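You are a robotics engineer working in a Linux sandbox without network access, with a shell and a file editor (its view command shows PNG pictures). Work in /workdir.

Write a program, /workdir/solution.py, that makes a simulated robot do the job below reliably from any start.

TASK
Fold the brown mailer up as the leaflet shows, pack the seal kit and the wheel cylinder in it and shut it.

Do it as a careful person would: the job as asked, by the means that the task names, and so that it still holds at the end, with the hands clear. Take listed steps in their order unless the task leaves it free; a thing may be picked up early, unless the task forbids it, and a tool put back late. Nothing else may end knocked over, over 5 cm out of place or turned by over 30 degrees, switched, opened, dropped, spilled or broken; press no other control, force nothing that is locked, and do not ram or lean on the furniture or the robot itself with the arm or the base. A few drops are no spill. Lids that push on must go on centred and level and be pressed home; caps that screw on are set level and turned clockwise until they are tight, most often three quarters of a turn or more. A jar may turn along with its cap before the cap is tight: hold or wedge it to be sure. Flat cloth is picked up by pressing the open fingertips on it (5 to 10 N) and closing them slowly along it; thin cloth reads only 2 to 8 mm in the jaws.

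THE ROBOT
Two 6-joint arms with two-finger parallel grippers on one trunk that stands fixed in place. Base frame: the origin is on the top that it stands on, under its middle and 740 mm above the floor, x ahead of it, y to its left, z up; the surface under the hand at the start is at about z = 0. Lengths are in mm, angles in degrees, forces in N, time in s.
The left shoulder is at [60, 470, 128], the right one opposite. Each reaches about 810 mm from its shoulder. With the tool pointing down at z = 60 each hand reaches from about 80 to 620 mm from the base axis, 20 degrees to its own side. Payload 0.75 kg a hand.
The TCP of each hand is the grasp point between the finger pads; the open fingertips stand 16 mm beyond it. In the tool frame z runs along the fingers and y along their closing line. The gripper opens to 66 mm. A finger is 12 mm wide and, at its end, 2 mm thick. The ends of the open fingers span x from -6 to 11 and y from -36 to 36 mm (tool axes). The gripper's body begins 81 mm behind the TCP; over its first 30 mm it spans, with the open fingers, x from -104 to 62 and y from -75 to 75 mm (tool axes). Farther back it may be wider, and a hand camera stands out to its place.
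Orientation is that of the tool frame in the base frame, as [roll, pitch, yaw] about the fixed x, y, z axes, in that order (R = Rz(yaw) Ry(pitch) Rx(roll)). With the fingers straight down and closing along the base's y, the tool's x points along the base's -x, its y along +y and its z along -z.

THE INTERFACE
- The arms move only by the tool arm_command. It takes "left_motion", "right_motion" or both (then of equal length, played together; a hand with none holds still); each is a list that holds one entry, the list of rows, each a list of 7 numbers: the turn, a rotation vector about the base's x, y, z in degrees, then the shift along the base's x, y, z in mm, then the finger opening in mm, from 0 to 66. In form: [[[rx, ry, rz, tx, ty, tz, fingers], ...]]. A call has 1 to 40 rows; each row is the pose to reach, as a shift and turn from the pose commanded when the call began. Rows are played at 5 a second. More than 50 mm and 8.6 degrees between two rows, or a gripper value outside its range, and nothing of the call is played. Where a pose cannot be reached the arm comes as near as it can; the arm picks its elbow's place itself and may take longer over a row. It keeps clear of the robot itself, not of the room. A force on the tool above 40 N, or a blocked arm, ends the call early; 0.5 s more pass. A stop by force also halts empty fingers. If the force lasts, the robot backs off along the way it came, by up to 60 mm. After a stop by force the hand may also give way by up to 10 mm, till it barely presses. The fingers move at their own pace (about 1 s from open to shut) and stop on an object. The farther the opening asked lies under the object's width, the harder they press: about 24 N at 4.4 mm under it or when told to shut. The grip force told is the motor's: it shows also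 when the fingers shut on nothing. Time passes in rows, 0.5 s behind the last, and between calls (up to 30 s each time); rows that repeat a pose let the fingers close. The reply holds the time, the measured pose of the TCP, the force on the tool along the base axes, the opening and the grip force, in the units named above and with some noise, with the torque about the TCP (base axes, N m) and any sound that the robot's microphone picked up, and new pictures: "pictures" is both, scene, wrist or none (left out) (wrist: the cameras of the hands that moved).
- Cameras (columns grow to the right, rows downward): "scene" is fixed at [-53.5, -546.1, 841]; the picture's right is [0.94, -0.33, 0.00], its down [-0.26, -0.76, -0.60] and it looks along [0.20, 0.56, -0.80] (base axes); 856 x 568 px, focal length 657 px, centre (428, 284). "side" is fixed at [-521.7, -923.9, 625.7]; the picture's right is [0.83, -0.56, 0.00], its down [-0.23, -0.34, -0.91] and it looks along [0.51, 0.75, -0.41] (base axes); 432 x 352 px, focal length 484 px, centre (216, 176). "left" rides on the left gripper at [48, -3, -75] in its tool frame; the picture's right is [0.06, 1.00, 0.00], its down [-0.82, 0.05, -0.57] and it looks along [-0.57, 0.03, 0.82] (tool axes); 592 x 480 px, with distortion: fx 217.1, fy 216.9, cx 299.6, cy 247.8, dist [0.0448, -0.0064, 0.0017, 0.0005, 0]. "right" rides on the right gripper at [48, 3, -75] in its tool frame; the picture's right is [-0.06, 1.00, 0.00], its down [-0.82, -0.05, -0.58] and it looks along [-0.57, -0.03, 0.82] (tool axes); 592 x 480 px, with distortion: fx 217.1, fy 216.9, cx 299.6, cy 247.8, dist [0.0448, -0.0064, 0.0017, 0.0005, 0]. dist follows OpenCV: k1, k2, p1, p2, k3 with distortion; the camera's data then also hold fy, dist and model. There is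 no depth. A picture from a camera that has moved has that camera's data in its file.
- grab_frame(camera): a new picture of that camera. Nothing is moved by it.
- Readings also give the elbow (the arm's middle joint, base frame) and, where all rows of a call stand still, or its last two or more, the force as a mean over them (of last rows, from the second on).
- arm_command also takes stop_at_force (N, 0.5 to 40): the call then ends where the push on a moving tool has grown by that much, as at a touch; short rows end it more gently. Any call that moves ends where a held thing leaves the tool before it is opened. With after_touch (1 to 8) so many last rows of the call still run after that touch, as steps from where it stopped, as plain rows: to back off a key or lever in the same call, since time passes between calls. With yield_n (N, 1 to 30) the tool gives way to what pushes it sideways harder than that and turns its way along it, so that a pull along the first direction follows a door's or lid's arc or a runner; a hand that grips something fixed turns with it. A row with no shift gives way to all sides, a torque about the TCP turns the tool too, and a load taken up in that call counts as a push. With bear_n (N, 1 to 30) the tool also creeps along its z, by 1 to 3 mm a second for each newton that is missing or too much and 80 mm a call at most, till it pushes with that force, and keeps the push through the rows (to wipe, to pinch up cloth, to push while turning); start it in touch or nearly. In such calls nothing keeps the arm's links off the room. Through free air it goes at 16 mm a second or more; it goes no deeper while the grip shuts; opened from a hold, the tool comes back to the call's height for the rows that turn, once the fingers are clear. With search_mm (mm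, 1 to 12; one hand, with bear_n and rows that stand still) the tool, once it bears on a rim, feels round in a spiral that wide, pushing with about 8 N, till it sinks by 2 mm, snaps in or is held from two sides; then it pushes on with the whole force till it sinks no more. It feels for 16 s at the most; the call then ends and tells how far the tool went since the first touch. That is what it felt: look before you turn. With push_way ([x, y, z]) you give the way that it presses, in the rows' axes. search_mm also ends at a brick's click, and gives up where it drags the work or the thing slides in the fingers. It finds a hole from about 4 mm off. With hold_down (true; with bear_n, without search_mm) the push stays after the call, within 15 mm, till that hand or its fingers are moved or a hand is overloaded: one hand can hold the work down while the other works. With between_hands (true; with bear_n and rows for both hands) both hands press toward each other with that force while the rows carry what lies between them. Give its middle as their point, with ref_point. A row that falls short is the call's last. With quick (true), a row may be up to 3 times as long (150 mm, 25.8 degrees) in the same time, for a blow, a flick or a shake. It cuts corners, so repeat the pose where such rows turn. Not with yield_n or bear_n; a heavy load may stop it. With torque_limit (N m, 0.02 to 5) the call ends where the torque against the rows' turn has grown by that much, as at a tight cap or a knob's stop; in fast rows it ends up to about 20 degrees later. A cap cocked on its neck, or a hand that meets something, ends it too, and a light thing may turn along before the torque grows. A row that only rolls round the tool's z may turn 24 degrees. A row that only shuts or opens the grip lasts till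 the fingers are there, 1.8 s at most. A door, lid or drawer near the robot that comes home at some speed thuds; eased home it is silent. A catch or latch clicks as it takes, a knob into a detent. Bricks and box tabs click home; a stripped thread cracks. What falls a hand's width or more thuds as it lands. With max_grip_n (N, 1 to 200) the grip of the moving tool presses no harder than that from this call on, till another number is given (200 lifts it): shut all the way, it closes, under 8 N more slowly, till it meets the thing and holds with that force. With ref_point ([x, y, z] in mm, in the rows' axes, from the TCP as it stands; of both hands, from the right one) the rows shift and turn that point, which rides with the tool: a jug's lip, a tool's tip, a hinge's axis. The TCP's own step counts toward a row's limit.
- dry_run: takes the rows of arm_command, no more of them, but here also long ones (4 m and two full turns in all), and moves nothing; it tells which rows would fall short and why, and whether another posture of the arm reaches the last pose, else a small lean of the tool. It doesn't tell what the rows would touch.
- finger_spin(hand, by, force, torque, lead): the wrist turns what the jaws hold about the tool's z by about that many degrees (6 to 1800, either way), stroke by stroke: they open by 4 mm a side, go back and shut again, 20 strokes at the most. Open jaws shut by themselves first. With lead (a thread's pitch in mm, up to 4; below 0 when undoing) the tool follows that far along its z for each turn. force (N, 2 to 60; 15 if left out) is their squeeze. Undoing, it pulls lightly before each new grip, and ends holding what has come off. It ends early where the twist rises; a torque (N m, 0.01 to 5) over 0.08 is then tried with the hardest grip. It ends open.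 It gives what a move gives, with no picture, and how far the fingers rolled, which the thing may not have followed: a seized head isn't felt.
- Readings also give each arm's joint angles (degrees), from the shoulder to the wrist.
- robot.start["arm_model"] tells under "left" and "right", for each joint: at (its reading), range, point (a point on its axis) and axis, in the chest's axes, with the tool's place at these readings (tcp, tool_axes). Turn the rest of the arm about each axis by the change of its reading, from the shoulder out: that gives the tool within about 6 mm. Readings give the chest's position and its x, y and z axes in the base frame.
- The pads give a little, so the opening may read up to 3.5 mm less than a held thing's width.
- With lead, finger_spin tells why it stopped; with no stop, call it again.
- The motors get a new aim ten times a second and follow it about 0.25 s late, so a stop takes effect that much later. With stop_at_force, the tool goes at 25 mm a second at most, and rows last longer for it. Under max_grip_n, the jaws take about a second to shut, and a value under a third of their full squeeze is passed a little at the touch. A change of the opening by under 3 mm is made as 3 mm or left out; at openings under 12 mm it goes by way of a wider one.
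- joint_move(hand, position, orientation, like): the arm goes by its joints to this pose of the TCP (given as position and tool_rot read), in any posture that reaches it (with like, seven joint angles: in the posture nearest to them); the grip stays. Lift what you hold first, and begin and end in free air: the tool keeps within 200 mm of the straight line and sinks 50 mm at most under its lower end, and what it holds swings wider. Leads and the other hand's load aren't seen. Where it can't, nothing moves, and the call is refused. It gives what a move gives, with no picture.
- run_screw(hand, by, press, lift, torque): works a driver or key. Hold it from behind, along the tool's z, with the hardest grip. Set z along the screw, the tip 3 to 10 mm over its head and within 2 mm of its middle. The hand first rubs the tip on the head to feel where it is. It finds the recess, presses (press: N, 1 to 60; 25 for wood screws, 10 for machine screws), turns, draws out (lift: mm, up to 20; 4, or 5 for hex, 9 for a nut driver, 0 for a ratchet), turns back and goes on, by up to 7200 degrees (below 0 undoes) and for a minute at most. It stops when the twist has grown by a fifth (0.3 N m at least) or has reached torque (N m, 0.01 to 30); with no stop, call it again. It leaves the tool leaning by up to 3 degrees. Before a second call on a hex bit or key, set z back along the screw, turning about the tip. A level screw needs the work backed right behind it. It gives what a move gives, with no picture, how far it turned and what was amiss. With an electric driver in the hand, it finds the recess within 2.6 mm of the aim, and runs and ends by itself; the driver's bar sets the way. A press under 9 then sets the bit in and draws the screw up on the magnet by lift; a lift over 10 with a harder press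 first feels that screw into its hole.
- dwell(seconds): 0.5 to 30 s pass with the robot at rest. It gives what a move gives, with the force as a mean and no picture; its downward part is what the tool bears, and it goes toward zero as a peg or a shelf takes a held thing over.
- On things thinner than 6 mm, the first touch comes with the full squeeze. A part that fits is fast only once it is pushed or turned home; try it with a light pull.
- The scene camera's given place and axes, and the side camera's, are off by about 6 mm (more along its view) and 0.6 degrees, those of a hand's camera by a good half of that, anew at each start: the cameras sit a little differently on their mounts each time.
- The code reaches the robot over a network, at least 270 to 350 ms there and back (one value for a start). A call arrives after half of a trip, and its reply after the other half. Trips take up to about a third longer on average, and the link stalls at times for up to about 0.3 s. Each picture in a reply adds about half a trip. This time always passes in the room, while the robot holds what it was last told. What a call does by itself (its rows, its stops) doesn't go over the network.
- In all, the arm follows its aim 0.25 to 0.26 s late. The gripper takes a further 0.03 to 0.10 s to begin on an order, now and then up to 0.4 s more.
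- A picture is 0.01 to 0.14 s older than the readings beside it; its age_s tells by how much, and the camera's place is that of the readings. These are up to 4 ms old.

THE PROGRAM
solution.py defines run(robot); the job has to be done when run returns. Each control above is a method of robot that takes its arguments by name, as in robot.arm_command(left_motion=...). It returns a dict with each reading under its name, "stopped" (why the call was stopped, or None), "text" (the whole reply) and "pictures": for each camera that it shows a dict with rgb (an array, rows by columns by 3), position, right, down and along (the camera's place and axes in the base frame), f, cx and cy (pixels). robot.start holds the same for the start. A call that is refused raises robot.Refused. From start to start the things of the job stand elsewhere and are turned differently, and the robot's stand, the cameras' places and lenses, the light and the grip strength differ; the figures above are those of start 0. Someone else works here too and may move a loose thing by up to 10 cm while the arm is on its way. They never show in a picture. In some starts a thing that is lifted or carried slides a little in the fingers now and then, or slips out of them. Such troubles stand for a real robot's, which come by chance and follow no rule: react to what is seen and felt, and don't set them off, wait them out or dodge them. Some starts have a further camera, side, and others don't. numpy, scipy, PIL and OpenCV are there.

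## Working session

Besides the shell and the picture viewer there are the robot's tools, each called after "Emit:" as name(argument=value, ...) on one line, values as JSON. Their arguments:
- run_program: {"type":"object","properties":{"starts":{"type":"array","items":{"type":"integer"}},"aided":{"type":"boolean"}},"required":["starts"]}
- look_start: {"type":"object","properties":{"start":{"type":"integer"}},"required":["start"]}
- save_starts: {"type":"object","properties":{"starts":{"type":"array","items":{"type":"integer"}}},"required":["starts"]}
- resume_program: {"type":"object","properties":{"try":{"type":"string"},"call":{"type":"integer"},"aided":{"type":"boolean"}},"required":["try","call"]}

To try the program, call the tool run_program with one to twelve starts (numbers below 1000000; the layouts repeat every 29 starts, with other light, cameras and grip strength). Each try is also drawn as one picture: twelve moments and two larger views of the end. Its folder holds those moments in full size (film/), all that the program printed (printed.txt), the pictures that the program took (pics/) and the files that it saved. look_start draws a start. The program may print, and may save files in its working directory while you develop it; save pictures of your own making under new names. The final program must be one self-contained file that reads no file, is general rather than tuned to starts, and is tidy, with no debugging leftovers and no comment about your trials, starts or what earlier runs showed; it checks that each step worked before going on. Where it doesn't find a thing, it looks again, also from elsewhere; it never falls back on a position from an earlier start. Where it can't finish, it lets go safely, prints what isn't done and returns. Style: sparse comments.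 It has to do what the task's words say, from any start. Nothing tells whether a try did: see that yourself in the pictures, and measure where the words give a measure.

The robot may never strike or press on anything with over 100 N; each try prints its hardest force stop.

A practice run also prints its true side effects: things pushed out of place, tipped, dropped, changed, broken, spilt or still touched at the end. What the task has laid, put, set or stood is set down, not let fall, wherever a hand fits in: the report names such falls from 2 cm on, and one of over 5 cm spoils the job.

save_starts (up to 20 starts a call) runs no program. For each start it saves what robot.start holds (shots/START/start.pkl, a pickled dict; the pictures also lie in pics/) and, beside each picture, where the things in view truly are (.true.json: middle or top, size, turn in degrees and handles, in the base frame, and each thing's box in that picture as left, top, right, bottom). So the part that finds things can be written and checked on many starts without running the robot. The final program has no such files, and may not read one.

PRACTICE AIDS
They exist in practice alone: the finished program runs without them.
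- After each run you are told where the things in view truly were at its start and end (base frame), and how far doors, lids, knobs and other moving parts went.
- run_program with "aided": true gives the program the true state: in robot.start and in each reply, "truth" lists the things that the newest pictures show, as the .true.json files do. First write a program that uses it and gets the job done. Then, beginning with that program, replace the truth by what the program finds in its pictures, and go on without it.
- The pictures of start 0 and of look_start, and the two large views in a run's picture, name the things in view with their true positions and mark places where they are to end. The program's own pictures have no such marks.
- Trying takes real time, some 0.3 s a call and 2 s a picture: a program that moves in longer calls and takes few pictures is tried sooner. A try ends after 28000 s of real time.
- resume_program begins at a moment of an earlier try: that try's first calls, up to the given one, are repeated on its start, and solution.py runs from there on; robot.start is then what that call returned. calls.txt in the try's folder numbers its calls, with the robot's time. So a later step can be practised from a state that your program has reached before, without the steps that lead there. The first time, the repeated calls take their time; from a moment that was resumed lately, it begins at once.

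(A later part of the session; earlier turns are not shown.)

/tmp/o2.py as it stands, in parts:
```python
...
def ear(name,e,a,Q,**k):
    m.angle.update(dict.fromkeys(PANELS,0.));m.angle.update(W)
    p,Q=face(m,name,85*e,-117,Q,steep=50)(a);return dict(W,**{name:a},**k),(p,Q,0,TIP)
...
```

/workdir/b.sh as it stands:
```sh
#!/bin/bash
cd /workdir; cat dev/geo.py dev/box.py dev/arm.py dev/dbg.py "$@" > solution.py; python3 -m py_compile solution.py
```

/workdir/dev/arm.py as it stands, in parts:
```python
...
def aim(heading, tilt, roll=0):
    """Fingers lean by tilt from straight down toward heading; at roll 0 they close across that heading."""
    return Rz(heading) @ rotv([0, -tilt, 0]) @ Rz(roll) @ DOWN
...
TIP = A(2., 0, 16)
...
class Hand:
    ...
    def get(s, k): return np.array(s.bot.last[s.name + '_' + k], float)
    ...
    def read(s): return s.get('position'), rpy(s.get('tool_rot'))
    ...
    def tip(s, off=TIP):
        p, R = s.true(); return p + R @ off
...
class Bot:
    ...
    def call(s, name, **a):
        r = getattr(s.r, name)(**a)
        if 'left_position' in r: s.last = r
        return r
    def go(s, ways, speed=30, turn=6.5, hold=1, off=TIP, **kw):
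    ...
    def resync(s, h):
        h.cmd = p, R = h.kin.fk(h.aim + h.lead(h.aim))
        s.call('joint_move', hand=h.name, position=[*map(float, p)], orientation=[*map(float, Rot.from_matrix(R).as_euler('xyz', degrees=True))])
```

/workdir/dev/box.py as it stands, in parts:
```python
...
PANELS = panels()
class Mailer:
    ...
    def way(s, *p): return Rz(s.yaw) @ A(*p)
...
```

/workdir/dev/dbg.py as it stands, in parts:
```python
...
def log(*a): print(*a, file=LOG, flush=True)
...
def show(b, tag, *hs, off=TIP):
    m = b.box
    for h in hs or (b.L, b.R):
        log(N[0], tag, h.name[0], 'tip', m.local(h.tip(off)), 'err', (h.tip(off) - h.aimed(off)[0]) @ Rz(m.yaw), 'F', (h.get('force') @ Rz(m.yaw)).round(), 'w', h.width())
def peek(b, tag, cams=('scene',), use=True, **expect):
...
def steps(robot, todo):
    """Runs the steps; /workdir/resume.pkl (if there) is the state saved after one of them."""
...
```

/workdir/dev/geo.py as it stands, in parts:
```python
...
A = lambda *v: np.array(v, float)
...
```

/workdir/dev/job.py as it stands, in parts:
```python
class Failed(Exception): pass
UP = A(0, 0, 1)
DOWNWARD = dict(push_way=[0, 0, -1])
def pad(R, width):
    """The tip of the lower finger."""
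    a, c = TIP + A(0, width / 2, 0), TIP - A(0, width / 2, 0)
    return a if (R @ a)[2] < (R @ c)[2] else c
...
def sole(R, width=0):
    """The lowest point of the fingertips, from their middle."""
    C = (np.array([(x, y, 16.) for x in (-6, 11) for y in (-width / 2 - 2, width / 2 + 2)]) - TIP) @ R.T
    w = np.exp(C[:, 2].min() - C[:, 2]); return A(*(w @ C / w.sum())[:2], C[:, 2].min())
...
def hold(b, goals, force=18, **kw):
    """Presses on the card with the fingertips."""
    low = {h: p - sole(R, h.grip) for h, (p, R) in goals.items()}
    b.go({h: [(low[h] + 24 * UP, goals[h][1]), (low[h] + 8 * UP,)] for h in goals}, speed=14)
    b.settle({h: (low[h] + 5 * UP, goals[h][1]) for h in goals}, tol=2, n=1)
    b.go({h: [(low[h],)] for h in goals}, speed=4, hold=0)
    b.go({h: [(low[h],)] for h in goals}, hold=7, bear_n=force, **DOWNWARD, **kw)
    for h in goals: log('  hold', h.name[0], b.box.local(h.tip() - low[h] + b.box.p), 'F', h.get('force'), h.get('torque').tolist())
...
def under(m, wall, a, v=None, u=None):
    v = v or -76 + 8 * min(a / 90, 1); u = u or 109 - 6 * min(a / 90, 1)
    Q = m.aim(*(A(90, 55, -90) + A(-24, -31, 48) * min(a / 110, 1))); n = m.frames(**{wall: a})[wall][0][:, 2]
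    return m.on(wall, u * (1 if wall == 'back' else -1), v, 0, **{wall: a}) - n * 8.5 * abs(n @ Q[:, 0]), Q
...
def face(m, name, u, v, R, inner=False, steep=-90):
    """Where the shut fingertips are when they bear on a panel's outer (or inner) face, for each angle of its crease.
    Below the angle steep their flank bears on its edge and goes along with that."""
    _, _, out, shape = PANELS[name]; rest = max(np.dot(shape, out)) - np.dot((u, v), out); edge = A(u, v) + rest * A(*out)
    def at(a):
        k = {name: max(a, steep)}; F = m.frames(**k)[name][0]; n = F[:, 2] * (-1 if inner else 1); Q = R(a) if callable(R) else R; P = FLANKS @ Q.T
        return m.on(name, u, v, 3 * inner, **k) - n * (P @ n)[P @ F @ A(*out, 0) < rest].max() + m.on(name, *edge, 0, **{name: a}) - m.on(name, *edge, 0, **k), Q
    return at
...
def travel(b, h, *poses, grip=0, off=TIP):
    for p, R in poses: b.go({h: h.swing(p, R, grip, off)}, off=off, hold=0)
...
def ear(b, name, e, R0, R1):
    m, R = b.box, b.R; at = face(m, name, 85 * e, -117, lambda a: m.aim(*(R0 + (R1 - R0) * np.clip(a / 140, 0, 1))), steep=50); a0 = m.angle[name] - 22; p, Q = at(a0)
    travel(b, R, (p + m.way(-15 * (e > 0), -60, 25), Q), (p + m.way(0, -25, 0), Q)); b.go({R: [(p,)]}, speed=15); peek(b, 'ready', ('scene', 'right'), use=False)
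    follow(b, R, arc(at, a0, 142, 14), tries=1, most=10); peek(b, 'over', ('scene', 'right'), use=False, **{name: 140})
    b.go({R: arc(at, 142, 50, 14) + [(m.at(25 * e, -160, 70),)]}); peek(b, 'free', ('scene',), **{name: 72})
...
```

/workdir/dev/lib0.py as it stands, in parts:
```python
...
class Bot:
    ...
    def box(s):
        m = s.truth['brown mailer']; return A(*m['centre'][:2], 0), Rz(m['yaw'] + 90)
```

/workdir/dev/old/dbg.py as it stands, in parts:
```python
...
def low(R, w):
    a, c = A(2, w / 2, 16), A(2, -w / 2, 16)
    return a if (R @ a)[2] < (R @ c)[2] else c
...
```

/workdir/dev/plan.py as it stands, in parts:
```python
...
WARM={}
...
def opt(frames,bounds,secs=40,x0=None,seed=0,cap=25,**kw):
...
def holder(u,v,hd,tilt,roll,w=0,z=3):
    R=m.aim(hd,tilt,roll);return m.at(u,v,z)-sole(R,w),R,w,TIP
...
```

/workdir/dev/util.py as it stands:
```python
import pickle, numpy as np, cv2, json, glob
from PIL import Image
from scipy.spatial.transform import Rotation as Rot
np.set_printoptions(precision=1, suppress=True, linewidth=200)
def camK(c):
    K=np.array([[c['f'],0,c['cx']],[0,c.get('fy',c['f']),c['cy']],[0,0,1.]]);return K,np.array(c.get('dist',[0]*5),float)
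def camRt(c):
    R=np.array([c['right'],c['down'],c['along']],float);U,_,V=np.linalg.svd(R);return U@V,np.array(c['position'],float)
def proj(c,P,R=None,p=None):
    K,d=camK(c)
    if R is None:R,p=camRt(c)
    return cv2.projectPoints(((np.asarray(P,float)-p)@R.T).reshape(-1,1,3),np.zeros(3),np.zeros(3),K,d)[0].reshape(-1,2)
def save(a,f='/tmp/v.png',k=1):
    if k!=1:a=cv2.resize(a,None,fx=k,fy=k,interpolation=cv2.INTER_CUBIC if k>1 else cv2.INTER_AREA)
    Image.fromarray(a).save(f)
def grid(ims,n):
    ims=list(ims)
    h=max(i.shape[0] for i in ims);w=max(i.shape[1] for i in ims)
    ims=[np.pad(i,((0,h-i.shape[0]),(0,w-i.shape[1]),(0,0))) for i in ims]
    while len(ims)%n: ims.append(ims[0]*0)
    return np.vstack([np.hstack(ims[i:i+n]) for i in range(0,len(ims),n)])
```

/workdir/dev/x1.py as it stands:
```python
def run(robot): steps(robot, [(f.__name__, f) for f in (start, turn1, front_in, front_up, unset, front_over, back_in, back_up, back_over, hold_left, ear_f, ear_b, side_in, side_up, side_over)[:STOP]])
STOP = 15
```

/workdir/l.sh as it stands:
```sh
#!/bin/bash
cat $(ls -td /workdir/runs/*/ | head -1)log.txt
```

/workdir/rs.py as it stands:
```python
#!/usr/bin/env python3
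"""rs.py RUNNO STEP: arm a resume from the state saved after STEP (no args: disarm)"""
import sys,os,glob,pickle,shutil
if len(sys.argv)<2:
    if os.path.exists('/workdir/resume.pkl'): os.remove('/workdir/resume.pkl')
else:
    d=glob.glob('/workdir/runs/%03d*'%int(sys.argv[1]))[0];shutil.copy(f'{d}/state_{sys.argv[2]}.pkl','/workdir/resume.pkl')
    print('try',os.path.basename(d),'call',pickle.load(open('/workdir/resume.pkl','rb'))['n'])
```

View /tmp/v.png

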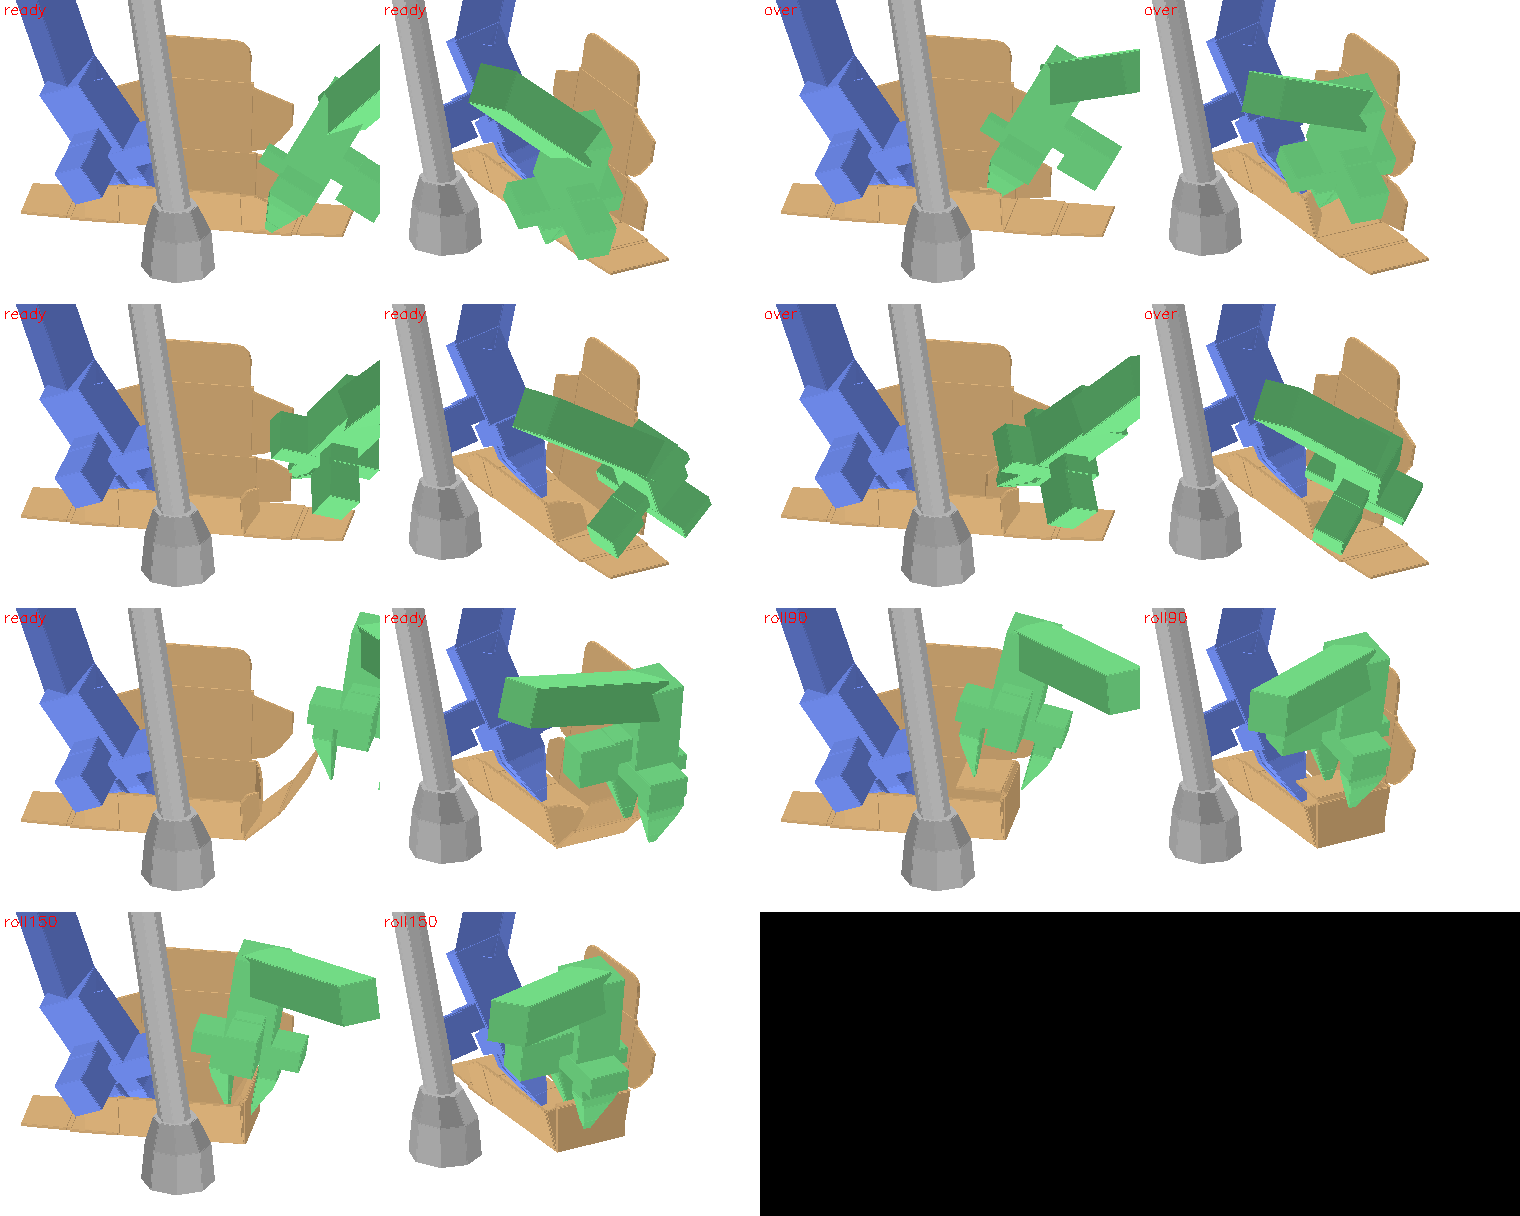

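```bash
cd /workdir && sed -i 's/steep=50); a0/steep=75); a0/' dev/job.py && ./b.sh dev/job.py dev/x1.py && OWN=1 ./mock.py 0 | head -7
```

```text
held rlow:-2(rail/table)
ready 
over rbox:1(finger/fearR)
free 
ready rbox:-2(finger/bearR)
over rbox:8(finger/fearR)
free 
```

Emit:
resume_program(try="036_start0", call=140, aided=true)

```text
start 0: the program ran to its end; ended at 245 s after 16 calls; force stops 1, the hardest at 40 N; side effects: none; picture: runs/037_start0/film.png
truly, at the start (base frame, mm): brown mailer middle [159.0, 145.0, 2.0], turned -79.0 degrees; seal kit middle [77.0, -302.0, 20.0], turned 164.0 degrees; brown mailer inside top [163.0, 146.0, 3.0], turned -79.0 degrees; wheel cylinder middle [104.0, -210.0, 25.0], turned 164.0 degrees; brown mailer right lid wing middle [341.0, 77.0, 2.0], turned to 0.0 degrees (shut 90.0, open 0.0); brown mailer right back ear middle [260.0, 55.0, 2.0], turned to 0.0 degrees (shut 90.0, open 0.0); brown mailer lid middle [322.0, 176.0, 2.0], turned to -0.0 degrees (shut 90.0, open 0.0); brown mailer tuck flap middle [399.0, 191.0, 2.0], turned to -0.0 degrees (shut 90.0, open 0.0); brown mailer back wall middle [241.0, 161.0, 2.0], turned to -0.0 degrees (shut 90.0, open 0.0); blue shorts middle [345.0, -374.0, 33.0], its own corners (two of the hem, then the upper outer ends) [[337.0, -426.0, 1.0], [454.0, -421.0, 1.0], [468.0, -313.0, 3.0], [319.0, -286.0, 3.0]], the middle of its top edge [424.0, -358.0, 1.0], 18% lying open; box leaflet middle [577.0, 127.0, 133.0], turned -96.0 degrees; brown mailer right outer wall middle [182.0, 26.0, 2.0], turned to -0.0 degrees (shut 90.0, open 0.0); brown mailer right wall top middle [188.0, -9.0, 2.0], turned to -0.0 degrees (shut 90.0, open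 0.0); brown mailer right inner wall middle [195.0, -43.0, 2.0], turned to -0.0 degrees (shut 90.0, open 0.0); brown mailer left lid wing middle [303.0, 275.0, 2.0], turned to 0.0 degrees (shut 90.0, open 0.0); brown mailer left back ear middle [220.0, 266.0, 2.0], turned to 0.0 degrees (shut 90.0, open 0.0)
truly, at the end (base frame, mm): brown mailer middle [147.0, 84.0, 2.0], turned -63.0 degrees; seal kit middle [77.0, -302.0, 20.0], turned 164.0 degrees; brown mailer inside top [151.0, 85.0, 3.0], turned -63.0 degrees; wheel cylinder middle [104.0, -210.0, 25.0], turned 164.0 degrees; brown mailer left outer wall middle [93.0, 192.0, 2.0], turned to 0.1 degrees (shut 90.0, open 0.0); brown mailer right front ear middle [146.0, -37.0, 33.0], turned to 10.5 degrees (shut 90.0, open 0.0); brown mailer left wall top middle [77.0, 224.0, 2.0], turned to 0.8 degrees (shut 90.0, open 0.0); brown mailer left back ear middle [155.0, 208.0, 31.0], turned to -5.1 degrees (shut 90.0, open 0.0); brown mailer left front ear middle [45.0, 153.0, 31.0], turned to -1.0 degrees (shut 90.0, open 0.0); brown mailer right wall top middle [218.0, -57.0, 2.0], turned to 1.2 degrees (shut 90.0, open 0.0); brown mailer right outer wall middle [201.0, -25.0, 2.0], turned to -0.2 degrees (shut 90.0, open 0.0); brown mailer right inner wall middle [233.0, -88.0, 2.0], turned to 0.1 degrees (shut 90.0, open 0.0); brown mailer left inner wall middle [61.0, 255.0, 2.0], turned to 0.6 degrees (shut 90.0, open 0.0); brown mailer right back ear middle [251.0, 16.0, 31.0], turned to -5.1 degrees (shut 90.0, open 0.0); brown mailer back wall middle [202.0, 111.0, 33.0], turned to 72.8 degrees (shut 90.0, open 0.0); brown mailer front wall middle [94.0, 57.0, 33.0], turned to 75.0 degrees (shut 90.0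, open 0.0)
truly, parts that move: brown mailer right lid wing turns from 90 (shut) to 0 (open) degrees: 0 at the start, 0 to 0.2 on the way, 0.2 at the end; brown mailer right back ear turns from 90 (shut) to 0 (open) degrees: 0 at the start, -16.7 to 0.1 on the way, -5.1 at the end; brown mailer lid turns from 90 (shut) to 0 (open) degrees: -0 at the start, -0 to 12.2 on the way, 0.9 at the end; brown mailer tuck flap turns from 90 (shut) to 0 (open) degrees: -0 at the start, -0 to 4 on the way, 1.4 at the end; brown mailer back wall turns from 90 (shut) to 0 (open) degrees: -0 at the start, -0 to 144.9 on the way, 72.8 at the end; brown mailer right outer wall turns from 90 (shut) to 0 (open) degrees: -0 at the start, -0.4 to 3.8 on the way, -0.2 at the end; brown mailer right wall top turns from 90 (shut) to 0 (open) degrees: -0 at the start, -6.3 to 1.6 on the way, 1.2 at the end; brown mailer right inner wall turns from 90 (shut) to 0 (open) degrees: -0 at the start, -5.8 to 0.1 on the way, 0.1 at the end
```

```bash
cd /workdir && ./l.sh | cut -c1-250; ./v.py w=400 n=4 ''
```

```text
== hold_left
  hold l [-1.5 -2.4  7.3] F [-5.7  8.5 23.8] [0.08, -0.13, 0.04]
150 held t 236.3 ([170.0, 81.0, 27.0], 39.0, 11) back=74 bearL=-5 outerL=3 topL=8 innerL=2 fearR=6 bearR=-5 outerR=4 topR=-6 innerR=-6
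== ear_f
153 >> stopped in row 2 (right hand): the force on the tool passed its limit at 40 N (the readings are from after the stop); the commanded pose is now the measured one
FAILED stop
156 failed t 243.3 ([147.0, 84.0, 2.0], 27.0, 0) front=75 back=73 bearL=-5 fearR=10 bearR=-5
```

View /tmp/v.png

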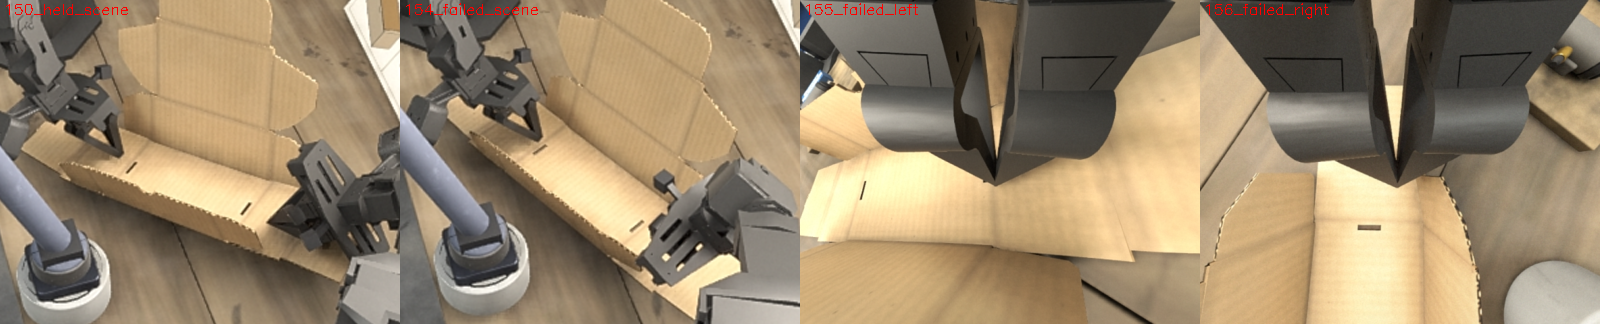

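```bash
cd /workdir && python3 - <<'E'
import sys;sys.path.insert(0,'dev')
from util import *
ims=[]
for f,box in(('runs/036_start0/140_free_scene.pkl',(380,200,600,370)),('runs/037_start0/150_held_scene.pkl',(400,220,620,390))):
    r,last=pickle.load(open(f,'rb'));im=r['pictures']['scene']['rgb'][box[1]:box[3],box[0]:box[2]]
    ims.append(cv2.resize(im,None,fx=3.5,fy=3.5,interpolation=cv2.INTER_CUBIC));print(last['right_position'],last['right_tool_rot'],last['right_force'],last['right_gripper_width'])
save(grid(ims,2))
E
cat runs/037_start0/calls.txt | tail -18 | cut -c1-150
```

```text
[211.0, 32.3, 14.8] [129.6, -2.1, -146.5] [-1.7, -4.4, 18.1] 0.0
[244.9, -15.6, 64.8] [132.8, -2.9, -145.8] [3.8, 1.8, -6.3] 0.0
139 213.7 s arm_command
140 214.0 s grab_frame
141 216.0 s arm_command
142 217.1 s joint_move
143 219.6 s arm_command
144 226.9 s arm_command
145 229.1 s arm_command
146 231.3 s arm_command
147 232.6 s arm_command
148 233.8 s arm_command
149 236.3 s arm_command
150 236.6 s grab_frame
151 240.9 s arm_command
152 242.1 s arm_command
153 243.3 s arm_command
154 243.6 s grab_frame
155 244.2 s grab_frame
156 244.6 s grab_frame
```

View /tmp/v.png

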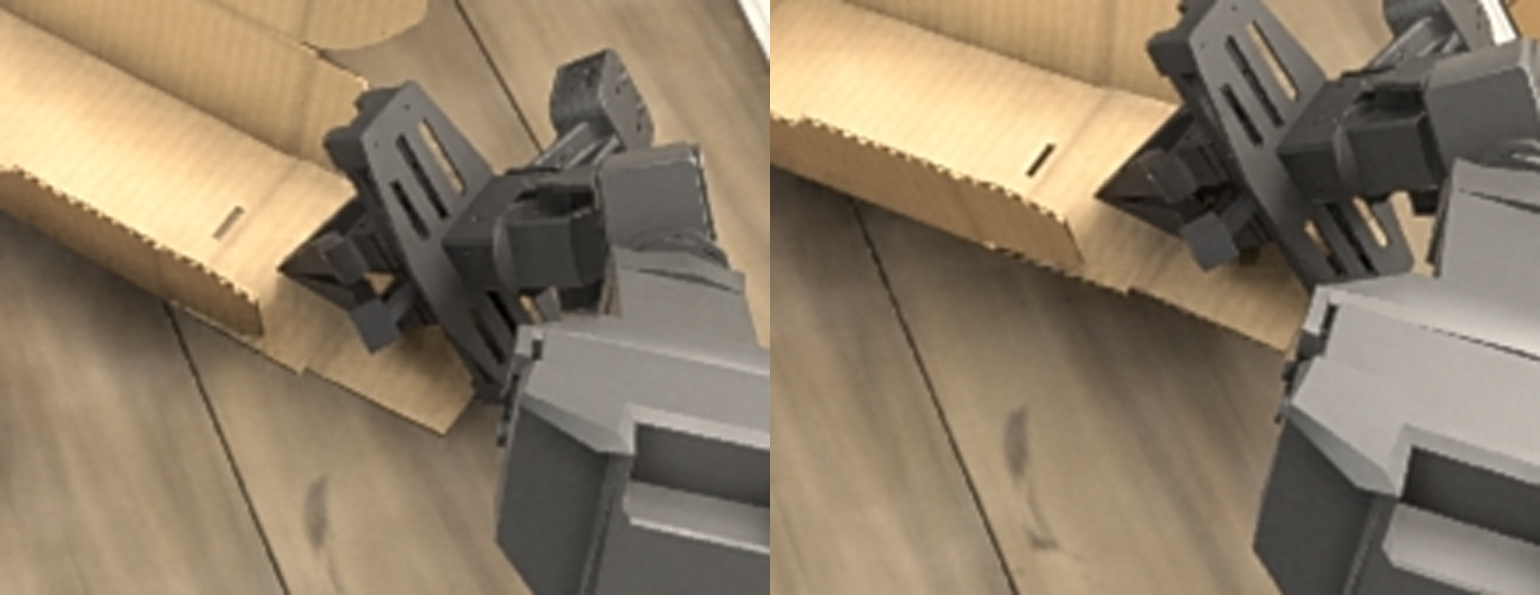

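```bash
cd /workdir
cat > dev/x2.py <<'E'
def test(b):
    m, L, R = b.box, b.L, b.R; Ql = m.aim(-70, 31, -124)
    travel(b, L, (m.at(140, 20, 270), m.aim(180, 20, 180)), (m.at(-5, 60, 270), m.aim(-70, 0, -124)), (m.at(-10, 60, 80), Ql))
    hold(b, {L: (m.at(-5, 46, 3), Ql)}, 16); peek(b, 'held')
    p = R.tip()
    for d in ((0, 0, 10), (0, -12, 16), (0, -26, 20), (0, -45, 24), (0, -45, 60)):
        b.go({R: [(p + m.way(*d),)]}); show(b, 'up', R); peek(b, 'up', use=False)
    b.resync(R)
    for roll, f in ((0, 16), (0, 26), (-90, 11)):
        Q = m.aim(90, 45, roll); travel(b, R, (m.at(-12, -150, 70), Q)); hold(b, {R: (m.at(-12, -122, 3), Q)}, f); b.call('dwell', seconds=20); show(b, 'pressed', R); p = R.tip()
        for d in ((0, 0, 14), (0, -45, 24), (0, -45, 60)):
            b.go({R: [(p + m.way(*d),)]}); peek(b, 'up %d %d' % (roll, f), use=False)
        b.resync(R)
    Q = m.aim(90, 45, 0); travel(b, R, (m.at(-12, -150, 70), Q)); hold(b, {R: (m.at(-12, -122, 3), Q)}, 14)
    for f in (24, 30, 0):
        show(b, 'left', L); p = L.tip(); b.go({L: [(p + 20 * UP,)]}); peek(b, 'lup', use=False); b.resync(L)
        if f: hold(b, {L: (m.at(-5, 46, 3), Ql)}, f); b.call('dwell', seconds=20)
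def run(robot): steps(robot, [('back_over', 0), ('test', test)])
E
./b.sh dev/job.py dev/x2.py && OWN=1 ./mock.py 0 | tail -4
```

```text
lup rbox:11(finger/outerR)
mock ok
left [ 32. -19.  91. -48.  38. -73.] [103.  11. 142.  44. 102.  80.] maxstep [ 3.  5.  9.  9.  8. 11.]
right [  52.   22.   93.   53.   50. -105.] [59. 34. 98. 63. 59. -8.] maxstep [3. 4. 3. 2. 2. 6.]
```

Emit:
resume_program(try="036_start0", call=140, aided=true)

```text
start 0: the program ran to its end; ended at 378 s after 72 calls; force stops 1, the hardest at 43 N; side effects: parcel is still touched; picture: runs/038_start0/film.png
truly, at the start (base frame, mm): brown mailer middle [159.0, 145.0, 2.0], turned -79.0 degrees; seal kit middle [77.0, -302.0, 20.0], turned 164.0 degrees; brown mailer inside top [163.0, 146.0, 3.0], turned -79.0 degrees; wheel cylinder middle [104.0, -210.0, 25.0], turned 164.0 degrees; brown mailer right lid wing middle [341.0, 77.0, 2.0], turned to 0.0 degrees (shut 90.0, open 0.0); brown mailer right back ear middle [260.0, 55.0, 2.0], turned to 0.0 degrees (shut 90.0, open 0.0); brown mailer lid middle [322.0, 176.0, 2.0], turned to -0.0 degrees (shut 90.0, open 0.0); brown mailer tuck flap middle [399.0, 191.0, 2.0], turned to -0.0 degrees (shut 90.0, open 0.0); brown mailer back wall middle [241.0, 161.0, 2.0], turned to -0.0 degrees (shut 90.0, open 0.0); blue shorts middle [345.0, -374.0, 33.0], its own corners (two of the hem, then the upper outer ends) [[337.0, -426.0, 1.0], [454.0, -421.0, 1.0], [468.0, -313.0, 3.0], [319.0, -286.0, 3.0]], the middle of its top edge [424.0, -358.0, 1.0], 18% lying open; box leaflet middle [577.0, 127.0, 133.0], turned -96.0 degrees; brown mailer right outer wall middle [182.0, 26.0, 2.0], turned to -0.0 degrees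 (shut 90.0, open 0.0); brown mailer right wall top middle [188.0, -9.0, 2.0], turned to -0.0 degrees (shut 90.0, open 0.0); brown mailer right inner wall middle [195.0, -43.0, 2.0], turned to -0.0 degrees (shut 90.0, open 0.0); brown mailer left lid wing middle [303.0, 275.0, 2.0], turned to 0.0 degrees (shut 90.0, open 0.0); brown mailer left back ear middle [220.0, 266.0, 2.0], turned to 0.0 degrees (shut 90.0, open 0.0)
truly, at the end (base frame, mm): brown mailer middle [158.0, 102.0, 2.0], turned -48.0 degrees; seal kit middle [77.0, -302.0, 20.0], turned 164.0 degrees; brown mailer inside top [161.0, 104.0, 3.0], turned -48.0 degrees; wheel cylinder middle [104.0, -210.0, 25.0], turned 164.0 degrees; brown mailer left outer wall middle [77.0, 191.0, 2.0], turned to 0.2 degrees (shut 90.0, open 0.0); brown mailer right outer wall middle [239.0, 12.0, 2.0], turned to -0.0 degrees (shut 90.0, open 0.0); brown mailer left back ear middle [132.0, 223.0, 31.0], turned to -6.1 degrees (shut 90.0, open 0.0); brown mailer right front ear middle [178.0, -25.0, 27.0], turned to 10.6 degrees (shut 90.0, open 0.0); brown mailer left wall top middle [53.0, 218.0, 2.0], turned to 0.7 degrees (shut 90.0, open 0.0); brown mailer right wall top middle [263.0, -15.0, 2.0], turned to 0.2 degrees (shut 90.0, open 0.0); brown mailer right back ear middle [276.0, 63.0, 31.0], turned to -6.1 degrees (shut 90.0, open 0.0); brown mailer left front ear middle [32.0, 133.0, 24.0], turned to 0.6 degrees (shut 90.0, open 0.0); brown mailer back wall middle [202.0, 142.0, 33.0], turned to 75.4 degrees (shut 90.0, open 0.0); brown mailer left inner wall middle [29.0, 244.0, 2.0], turned to -0.0 degrees (shut 90.0, open 0.0); brown mailer front wall middle [103.0, 52.0, 25.0], turned to 46.5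 degrees (shut 90.0, open 0.0); brown mailer right inner wall middle [287.0, -41.0, 2.0], turned to 0.1 degrees (shut 90.0, open 0.0)
truly, parts that move: brown mailer right lid wing turns from 90 (shut) to 0 (open) degrees: 0 at the start, 0 to 0.2 on the way, 0.1 at the end; brown mailer right back ear turns from 90 (shut) to 0 (open) degrees: 0 at the start, -6.3 to 0 on the way, -6.1 at the end; brown mailer lid turns from 90 (shut) to 0 (open) degrees: -0 at the start, -0 to 1 on the way, 1 at the end; brown mailer tuck flap turns from 90 (shut) to 0 (open) degrees: -0 at the start, -0 to 1.4 on the way, 1.4 at the end; brown mailer back wall turns from 90 (shut) to 0 (open) degrees: -0 at the start, -0 to 79.2 on the way, 75.4 at the end; brown mailer right outer wall turns from 90 (shut) to 0 (open) degrees: -0 at the start, -0 to 3.9 on the way, -0 at the end; brown mailer right wall top turns from 90 (shut) to 0 (open) degrees: -0 at the start, -4.6 to 0.8 on the way, 0.2 at the end; brown mailer right inner wall turns from 90 (shut) to 0 (open) degrees: -0 at the start, -4 to 0.1 on the way, 0.1 at the end
```

```bash
cd /workdir && ./l.sh | cut -c1-200 | sed 's/front=75//; s/bearL=-5//; s/bearR=-5//; s/fearR=6//'
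```

```text
== test
  hold l [-0.4 -1.3  0.9] F [-3.1 10.6 22.1] [0.02, -0.02, 0.03]
148 held t 233.3 ([137.0, 132.0, 2.0], 38.0, 0)  back=79   
149 up r tip [  -4.3 -114.5    2.9] err [  1.7  -0.4 -10.1] F [-20. -12.  17.] w 0.0
150 up t 235.1 ([138.0, 133.0, 2.0], 38.0, 0)  back=79   
151 up r tip [  -6.6 -117.6    3.2] err [ -0.6   8.5 -15.8] F [17. 16. -6.] w 0.0
152 up t 236.8 ([138.0, 129.0, 2.0], 38.0, 0)  back=78   
153 up r tip [  -9.6 -128.2    3.9] err [ -3.6  12.  -19.1] F [14. 16. -7.] w 0.0
154 up t 238.6 ([142.0, 118.0, 2.0], 38.0, 0)  back=77    outerR=2
155 up r tip [ -12.2 -146.6    5.9] err [ -6.2  12.5 -21.1] F [14. 16. -8.] w 0.0
156 up t 240.3 ([152.0, 101.0, 2.0], 38.0, 0) front=74 back=75    outerR=4
157 up r tip [ -14.7 -151.    26.6] err [ -8.8   8.1 -36.4] F [  2.  14. -19.] w 0.0
158 up t 242.3 ([153.0, 97.0, 13.0], 38.0, 5) front=74 back=75  outerL=3 topL=4   outerR=4 topR=-3 innerR=-2
  hold r [ 1.6  2.4 -3.4] F [ 0.  -9.2 19.5] [-0.22, 0.32, 0.35]
165 pressed r tip [  -9.1 -112.6    6.1] err [ 2.9  3.  -3.3] F [-5. -6. 18.] w 0.0
167 up 0 16 t 277.1 ([157.0, 101.0, 2.0], 41.0, 0) front=46 back=76 bearL=-6 fearR=11 bearR=-6
169 up 0 16 t 279.1 ([156.0, 100.0, 2.0], 41.0, 0) front=46 back=76 bearL=-6 fearR=11 bearR=-6
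171 up 0 16 t 281.1 ([156.0, 100.0, 2.0], 41.0, 0) back=76 bearL=-6 fearR=11 bearR=-6
  hold r [ 3.8  3.2 -3.4] F [ -0.3 -19.2  30.8] [-0.35, 0.48, 0.49]
177 pressed r tip [  -5.6 -111.4    5.9] err [ 6.4  4.2 -3.5] F [-11. -10.  29.] w 0.0
179 up 0 26 t 311.9 ([158.0, 103.0, 2.0], 43.0, 0) front=46 back=76 bearL=-6 fearR=11 bearR=-6
181 up 0 26 t 313.8 ([158.0, 101.0, 2.0], 42.0, 0) front=46 back=76 bearL=-6 fearR=11 bearR=-6
183 up 0 26 t 315.9 ([158.0, 101.0, 2.0], 42.0, 0) back=76 bearL=-6 fearR=11 bearR=-6
  hold r [ 2.8  3.6 -0.8] F [ 0.8 -2.1 15.6] [-0.1, 0.36, 0.33]
190 pressed r tip [  -8.  -116.9    3.5] err [ 3.5  3.8 -0.9] F [-1. -2. 15.] w 0.0
192 up -90 11 t 350.8 ([158.0, 101.0, 2.0], 42.0, 0) front=46 back=76 bearL=-6 fearR=11 bearR=-6
194 up -90 11 t 352.8 ([158.0, 101.0, 2.0], 42.0, 0) front=46 back=76 bearL=-6 fearR=11 bearR=-6
196 up -90 11 t 354.7 ([158.0, 101.0, 2.0], 42.0, 0) back=76 bearL=-6 fearR=11 bearR=-6
  hold r [ 4.7  3.  -1.9] F [-1.7 -7.1 19.4] [-0.11, 0.09, 0.14]
202 left l tip [-0.  40.   6.8] err [-2.  -3.6  0.7] F [ 0.  1. 17.] w 0.0
204 lup t 368.7 ([158.0, 101.0, 2.0], 42.0, 0) front=46 back=76 bearL=-6 fearR=11 bearR=-6
209 >> stopped in row 4 (left hand): the force on the tool passed its limit at 43 N (the readings are from after the stop); the commanded pose is now the measured one
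FAILED stop
212 failed t 375.9 ([158.0, 102.0, 2.0], 42.0, 0) front=46 back=75 bearL=-6 fearR=11 bearR=-6
```

```bash
cd /workdir && ./rs.py; cat > dev/x2.py <<'E'
def test(b):
    m, L, R = b.box, b.L, b.R
    b.go({L: [(A(250, 300, 250),)]})
    for tilt, roll, v in ((45, 0, -122), (45, -45, -122), (30, -120, -122), (38, -105, -60), (45, -90, -60), (45, -90, -122)):
        Q = m.aim(90, tilt, roll); peek(b, 'test %d %d %d' % (tilt, roll, v))
        for u, z, fs in ((78 if v < -100 else 75, 0, (16,)), (0, 3, (6, 12, 18, 25))):
            if z == 0 and v > -100: continue
            p = m.at(u, v - 35 * (z == 0), z); travel(b, R, (p + 50 * UP, Q)); low = p - sole(Q); zs = []
            b.go({R: [(low + 8 * UP,)]}, speed=14); b.go({R: [(low,)]}, speed=4, hold=0)
            for f in fs:
                b.go({R: [(low,)]}, hold=7, bear_n=f, **DOWNWARD); zs.append('%d: z %.1f F %.0f' % (f, R.tip()[2] - low[2], R.get('force')[2]))
            if z:
                for k in range(2): b.go({R: [(low + m.way(3 - 6 * k, 0, 0),)]}, hold=7, bear_n=18, **DOWNWARD)
            log('   on', z, zs, 'z %.1f' % (R.tip()[2] - low[2])); b.go({R: [(low + 55 * UP,)]}, speed=15); b.resync(R)
        peek(b, 'lifted', use=False)
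def run(robot): steps(robot, [('start', start), ('test', test)])
E
./b.sh dev/job.py dev/x2.py && OWN=1 ./mock.py 0 | tail -4
```

```text
lifted rlow:8(rail/table)
mock ok
left [ 42. -20.  64.  -0.  92.  42.] [ 53.  20. 104.   0.  96.  53.] maxstep [2. 6. 8. 0. 2. 2.]
right [  41.    9.   82.    3.   22. -101.] [ 73.  33. 113.  83.  87.  75.] maxstep [ 4.  4.  4.  8.  4. 13.]
```

Emit:
run_program(starts=[0], aided=true)

```text
start 0: the program ran to its end; ended at 182 s after 102 calls; force stops 1, the hardest at 40 N; side effects: parcel is still touched; picture: runs/039_start0/film.png
truly, at the start (base frame, mm): brown mailer middle [159.0, 145.0, 2.0], turned -79.0 degrees; seal kit middle [77.0, -302.0, 20.0], turned 164.0 degrees; brown mailer inside top [163.0, 146.0, 3.0], turned -79.0 degrees; wheel cylinder middle [104.0, -210.0, 25.0], turned 164.0 degrees; brown mailer right lid wing middle [341.0, 77.0, 2.0], turned to 0.0 degrees (shut 90.0, open 0.0); brown mailer right back ear middle [260.0, 55.0, 2.0], turned to 0.0 degrees (shut 90.0, open 0.0); brown mailer lid middle [322.0, 176.0, 2.0], turned to -0.0 degrees (shut 90.0, open 0.0); brown mailer tuck flap middle [399.0, 191.0, 2.0], turned to -0.0 degrees (shut 90.0, open 0.0); brown mailer back wall middle [241.0, 161.0, 2.0], turned to -0.0 degrees (shut 90.0, open 0.0); blue shorts middle [345.0, -374.0, 33.0], its own corners (two of the hem, then the upper outer ends) [[337.0, -426.0, 1.0], [454.0, -421.0, 1.0], [468.0, -313.0, 3.0], [319.0, -286.0, 3.0]], the middle of its top edge [424.0, -358.0, 1.0], 18% lying open; box leaflet middle [577.0, 127.0, 133.0], turned -96.0 degrees; brown mailer right outer wall middle [182.0, 26.0, 2.0], turned to -0.0 degrees (shut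 90.0, open 0.0); brown mailer right wall top middle [188.0, -9.0, 2.0], turned to -0.0 degrees (shut 90.0, open 0.0); brown mailer right inner wall middle [195.0, -43.0, 2.0], turned to -0.0 degrees (shut 90.0, open 0.0); brown mailer left lid wing middle [303.0, 275.0, 2.0], turned to 0.0 degrees (shut 90.0, open 0.0); brown mailer left back ear middle [220.0, 266.0, 2.0], turned to 0.0 degrees (shut 90.0, open 0.0)
truly, at the end (base frame, mm): brown mailer middle [171.0, 97.0, 2.0], turned -78.0 degrees; seal kit middle [77.0, -302.0, 20.0], turned 164.0 degrees; brown mailer inside top [175.0, 98.0, 3.0], turned -78.0 degrees; wheel cylinder middle [104.0, -210.0, 25.0], turned 164.0 degrees; brown mailer right outer wall middle [196.0, -21.0, 2.0], turned to 0.1 degrees (shut 90.0, open 0.0); brown mailer right back ear middle [274.0, 9.0, 2.0], turned to 0.1 degrees (shut 90.0, open 0.0); brown mailer right wall top middle [203.0, -56.0, 2.0], turned to -0.3 degrees (shut 90.0, open 0.0); brown mailer right front ear middle [112.0, -25.0, 2.0], turned to 0.1 degrees (shut 90.0, open 0.0); brown mailer back wall middle [254.0, 114.0, 2.0], turned to -0.1 degrees (shut 90.0, open 0.0); brown mailer front wall middle [89.0, 81.0, 2.0], turned to 0.2 degrees (shut 90.0, open 0.0); brown mailer right inner wall middle [210.0, -90.0, 2.0], turned to -0.0 degrees (shut 90.0, open 0.0); brown mailer right lid wing middle [355.0, 32.0, 2.0], turned to 0.1 degrees (shut 90.0, open 0.0); brown mailer lid middle [334.0, 131.0, 2.0], turned to -0.0 degrees (shut 90.0, open 0.0); brown mailer left outer wall middle [147.0, 216.0, 2.0], turned to 0.3 degrees (shut 90.0, open 0.0); brown mailer left back ear middle [230.0, 220.0, 2.0], turned to 1.1 degrees (shut 90.0, open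 0.0); brown mailer left front ear middle [69.0, 186.0, 2.0], turned to 1.0 degrees (shut 90.0, open 0.0)
truly, parts that move: brown mailer right lid wing turns from 90 (shut) to 0 (open) degrees: 0 at the start, 0 to 0.1 on the way, 0.1 at the end; brown mailer right back ear turns from 90 (shut) to 0 (open) degrees: 0 at the start, 0 to 0.1 on the way, 0.1 at the end; brown mailer lid turns from 90 (shut) to 0 (open) degrees: -0 at the start, -0 to 7.1 on the way, -0 at the end; brown mailer tuck flap turns from 90 (shut) to 0 (open) degrees: -0 at the start, -0 to -0 on the way, -0 at the end; brown mailer back wall turns from 90 (shut) to 0 (open) degrees: -0 at the start, -0.5 to 8.4 on the way, -0.1 at the end; brown mailer right outer wall turns from 90 (shut) to 0 (open) degrees: -0 at the start, -6.2 to 0.2 on the way, 0.1 at the end; brown mailer right wall top turns from 90 (shut) to 0 (open) degrees: -0 at the start, -0.3 to 0.8 on the way, -0.3 at the end; brown mailer right inner wall turns from 90 (shut) to 0 (open) degrees: -0 at the start, -0 to -0 on the way, -0 at the end
```

```bash
cd /workdir && ./l.sh | cut -c1-200
```

```text
== start
1 start t 0.0 ([159.0, 145.0, 2.0], 11.0, 0) 
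== test
3 test 45 0 -122 t 3.3 ([159.0, 145.0, 2.0], 11.0, 0) 
   on 0 ['16: z -1.1 F 22'] z -1.1
   on 3 ['6: z -0.8 F 11', '12: z -0.6 F 16', '18: z -0.9 F 23', '25: z -0.8 F 34'] z -0.5
21 lifted t 39.1 ([159.0, 148.0, 2.0], 11.0, 0) 
22 test 45 -45 -122 t 39.1 ([159.0, 148.0, 2.0], 11.0, 0) 
   on 0 ['16: z -1.3 F 20'] z -1.3
   on 3 ['6: z -1.0 F 10', '12: z -1.2 F 15', '18: z -1.0 F 25', '25: z -0.9 F 35'] z -0.6
40 lifted t 73.0 ([159.0, 149.0, 2.0], 11.0, 0) 
41 test 30 -120 -122 t 73.0 ([159.0, 149.0, 2.0], 11.0, 0) 
   on 0 ['16: z -0.9 F 21'] z -0.9
   on 3 ['6: z -0.8 F 10', '12: z -0.9 F 17', '18: z -1.2 F 24', '25: z -1.1 F 32'] z -1.1
59 lifted t 108.5 ([160.0, 152.0, 2.0], 11.0, 0) 
60 test 38 -105 -60 t 108.5 ([160.0, 152.0, 2.0], 11.0, 0) 
   on 3 ['6: z -0.3 F 10', '12: z -0.6 F 16', '18: z -0.6 F 22', '25: z -0.5 F 31'] z -0.5
72 lifted t 131.5 ([161.0, 155.0, 2.0], 11.0, 0) 
73 test 45 -90 -60 t 131.5 ([161.0, 155.0, 2.0], 11.0, 0) 
   on 3 ['6: z -0.0 F 11', '12: z 0.0 F 16', '18: z -0.1 F 22', '25: z -0.4 F 33'] z -0.4
85 lifted t 154.8 ([158.0, 145.0, 38.0], 12.0, 10) outerR=-6
86 test 45 -90 -122 t 154.8 ([158.0, 145.0, 39.0], 12.0, 10) outerR=-6
   on 0 ['16: z 1.4 F 18'] z 1.4
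99 >> stopped in row 8 (right hand): the force on the tool passed its limit at 40 N (the readings are from after the stop); the commanded pose is now the measured one
FAILED stop
102 failed t 180.3 ([171.0, 97.0, 2.0], 12.0, 0) 
```

```bash
cd /workdir
cat > /tmp/o3.py <<'E'
exec(open('/tmp/o2.py').read().split("if sys.argv[1]")[0])
if sys.argv[1]=='e':
    name,e='bearR',1
    def F(h0,h1,t0,t1,roll):
      return [(a,dict(R=r)) for a,r in [ear(name,e,-25+165*k,m.aim(h0+(h1-h0)*k,t0+(t1-t0)*k,roll)) for k in(0,.33,.66,1)]]
    for rb in((-180,-20),(-20,180)):
        WARM.clear();x=opt(F,dict(h0=(84,110),h1=(50,110),t0=(30,56),t1=(25,56),roll=rb),40,skip=('base',name))
else:
    def F(u,v,hd,tilt,roll):
        L=holder(u,v,hd,tilt,roll);out=[]
        for a in(100,138):
            m.angle.update(dict.fromkeys(PANELS,0.));p,Q=face(m,'front',-100,-52,m.aim(72,27,-160),steep=100)(a);out.append((dict(front=a),dict(L=L,R=(p,Q,0,TIP))))
        p,Q=under(m,'front',96);out.append((dict(front=96),dict(L=L,R=(p,Q,66,pad(Q,66)))))
        return out
    for rb in((-180,-122),(-58,58)):
        WARM.clear();opt(F,dict(u=(-2,6),v=(-10,15),hd=(-200,-90),tilt=(25,52),roll=rb),40)
E
export OMP_NUM_THREADS=1; (python3 /tmp/o3.py e > /tmp/a.txt &  python3 /tmp/o3.py h > /tmp/b.txt; wait); cat /tmp/a.txt /tmp/b.txt
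```

```text
2 h0=100 h1=54 t0=32 t1=43 roll=-20 | 0Rleaf:4(rail/leaflet) 0Rbox:5(rail/wingR) 0Relbow:9(/) 3Rbox:15(rail/wingR) 3Rwp:16(/) 1Rbox:16(rail/wingR)
2 h0=99 h1=69 t0=32 t1=56 roll=-20 | 0Rbox:4(rail/wingR) 0Rleaf:4(rail/leaflet) 0Relbow:11(/) 3Rbox:13(rail/wingR) 1Rleaf:16(rail/leaflet) 1Rbox:17(rail/wingR)
8 h0=93 h1=59 t0=35 t1=53 roll=-4 | 0Rleaf:12(cam/leaflet) 0Rbox:12(rail/wingR) 3Rbox:13(rail/wingR) 3Rwp:17(/) 2Rbox:19(rail/wingR) 1Rbox:20(block/wingR)
7 h0=93 h1=50 t0=34 t1=43 roll=-3 | 0Rbox:11(rail/wingR) 3Rbox:12(rail/wingR) 3Rwp:12(/) 0Rleaf:13(cam/leaflet) 2Rbox:16(rail/wingR) 1Rbox:19(rail/wingR)
10 u=6 v=11 hd=-158 tilt=34 roll=-122 | 0Rfbox:14(finger/front) 2Rfbox:15(finger/front) 1Lfbox:20(finger/front) 1Rfbox:21(finger/front) 0Lbox:25(rail/lid) 1Lbox:25(rail/lid)
10 u=6 v=1 hd=-158 tilt=35 roll=-122 | 0Rfbox:14(finger/front) 2Rfbox:15(finger/front) 1Lfbox:20(finger/front) 1Rfbox:21(finger/front) 1hh:22(cam/finger) 0Lbox:24(rail/lid)
10 u=6 v=15 hd=-158 tilt=41 roll=-21 | 0Rfbox:14(finger/front) 2Rfbox:15(finger/front) 1Lfbox:20(finger/front) 1Rfbox:21(finger/front) 0Lbox:25(cam/back) 1Lbox:25(cam/back)
10 u=6 v=10 hd=-153 tilt=42 roll=-23 | 0Rfbox:14(finger/front) 2Rfbox:15(finger/front) 1Lfbox:19(finger/front) 1Rfbox:21(finger/front) 0Lbox:24(cam/back) 1Lbox:24(cam/back)
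```

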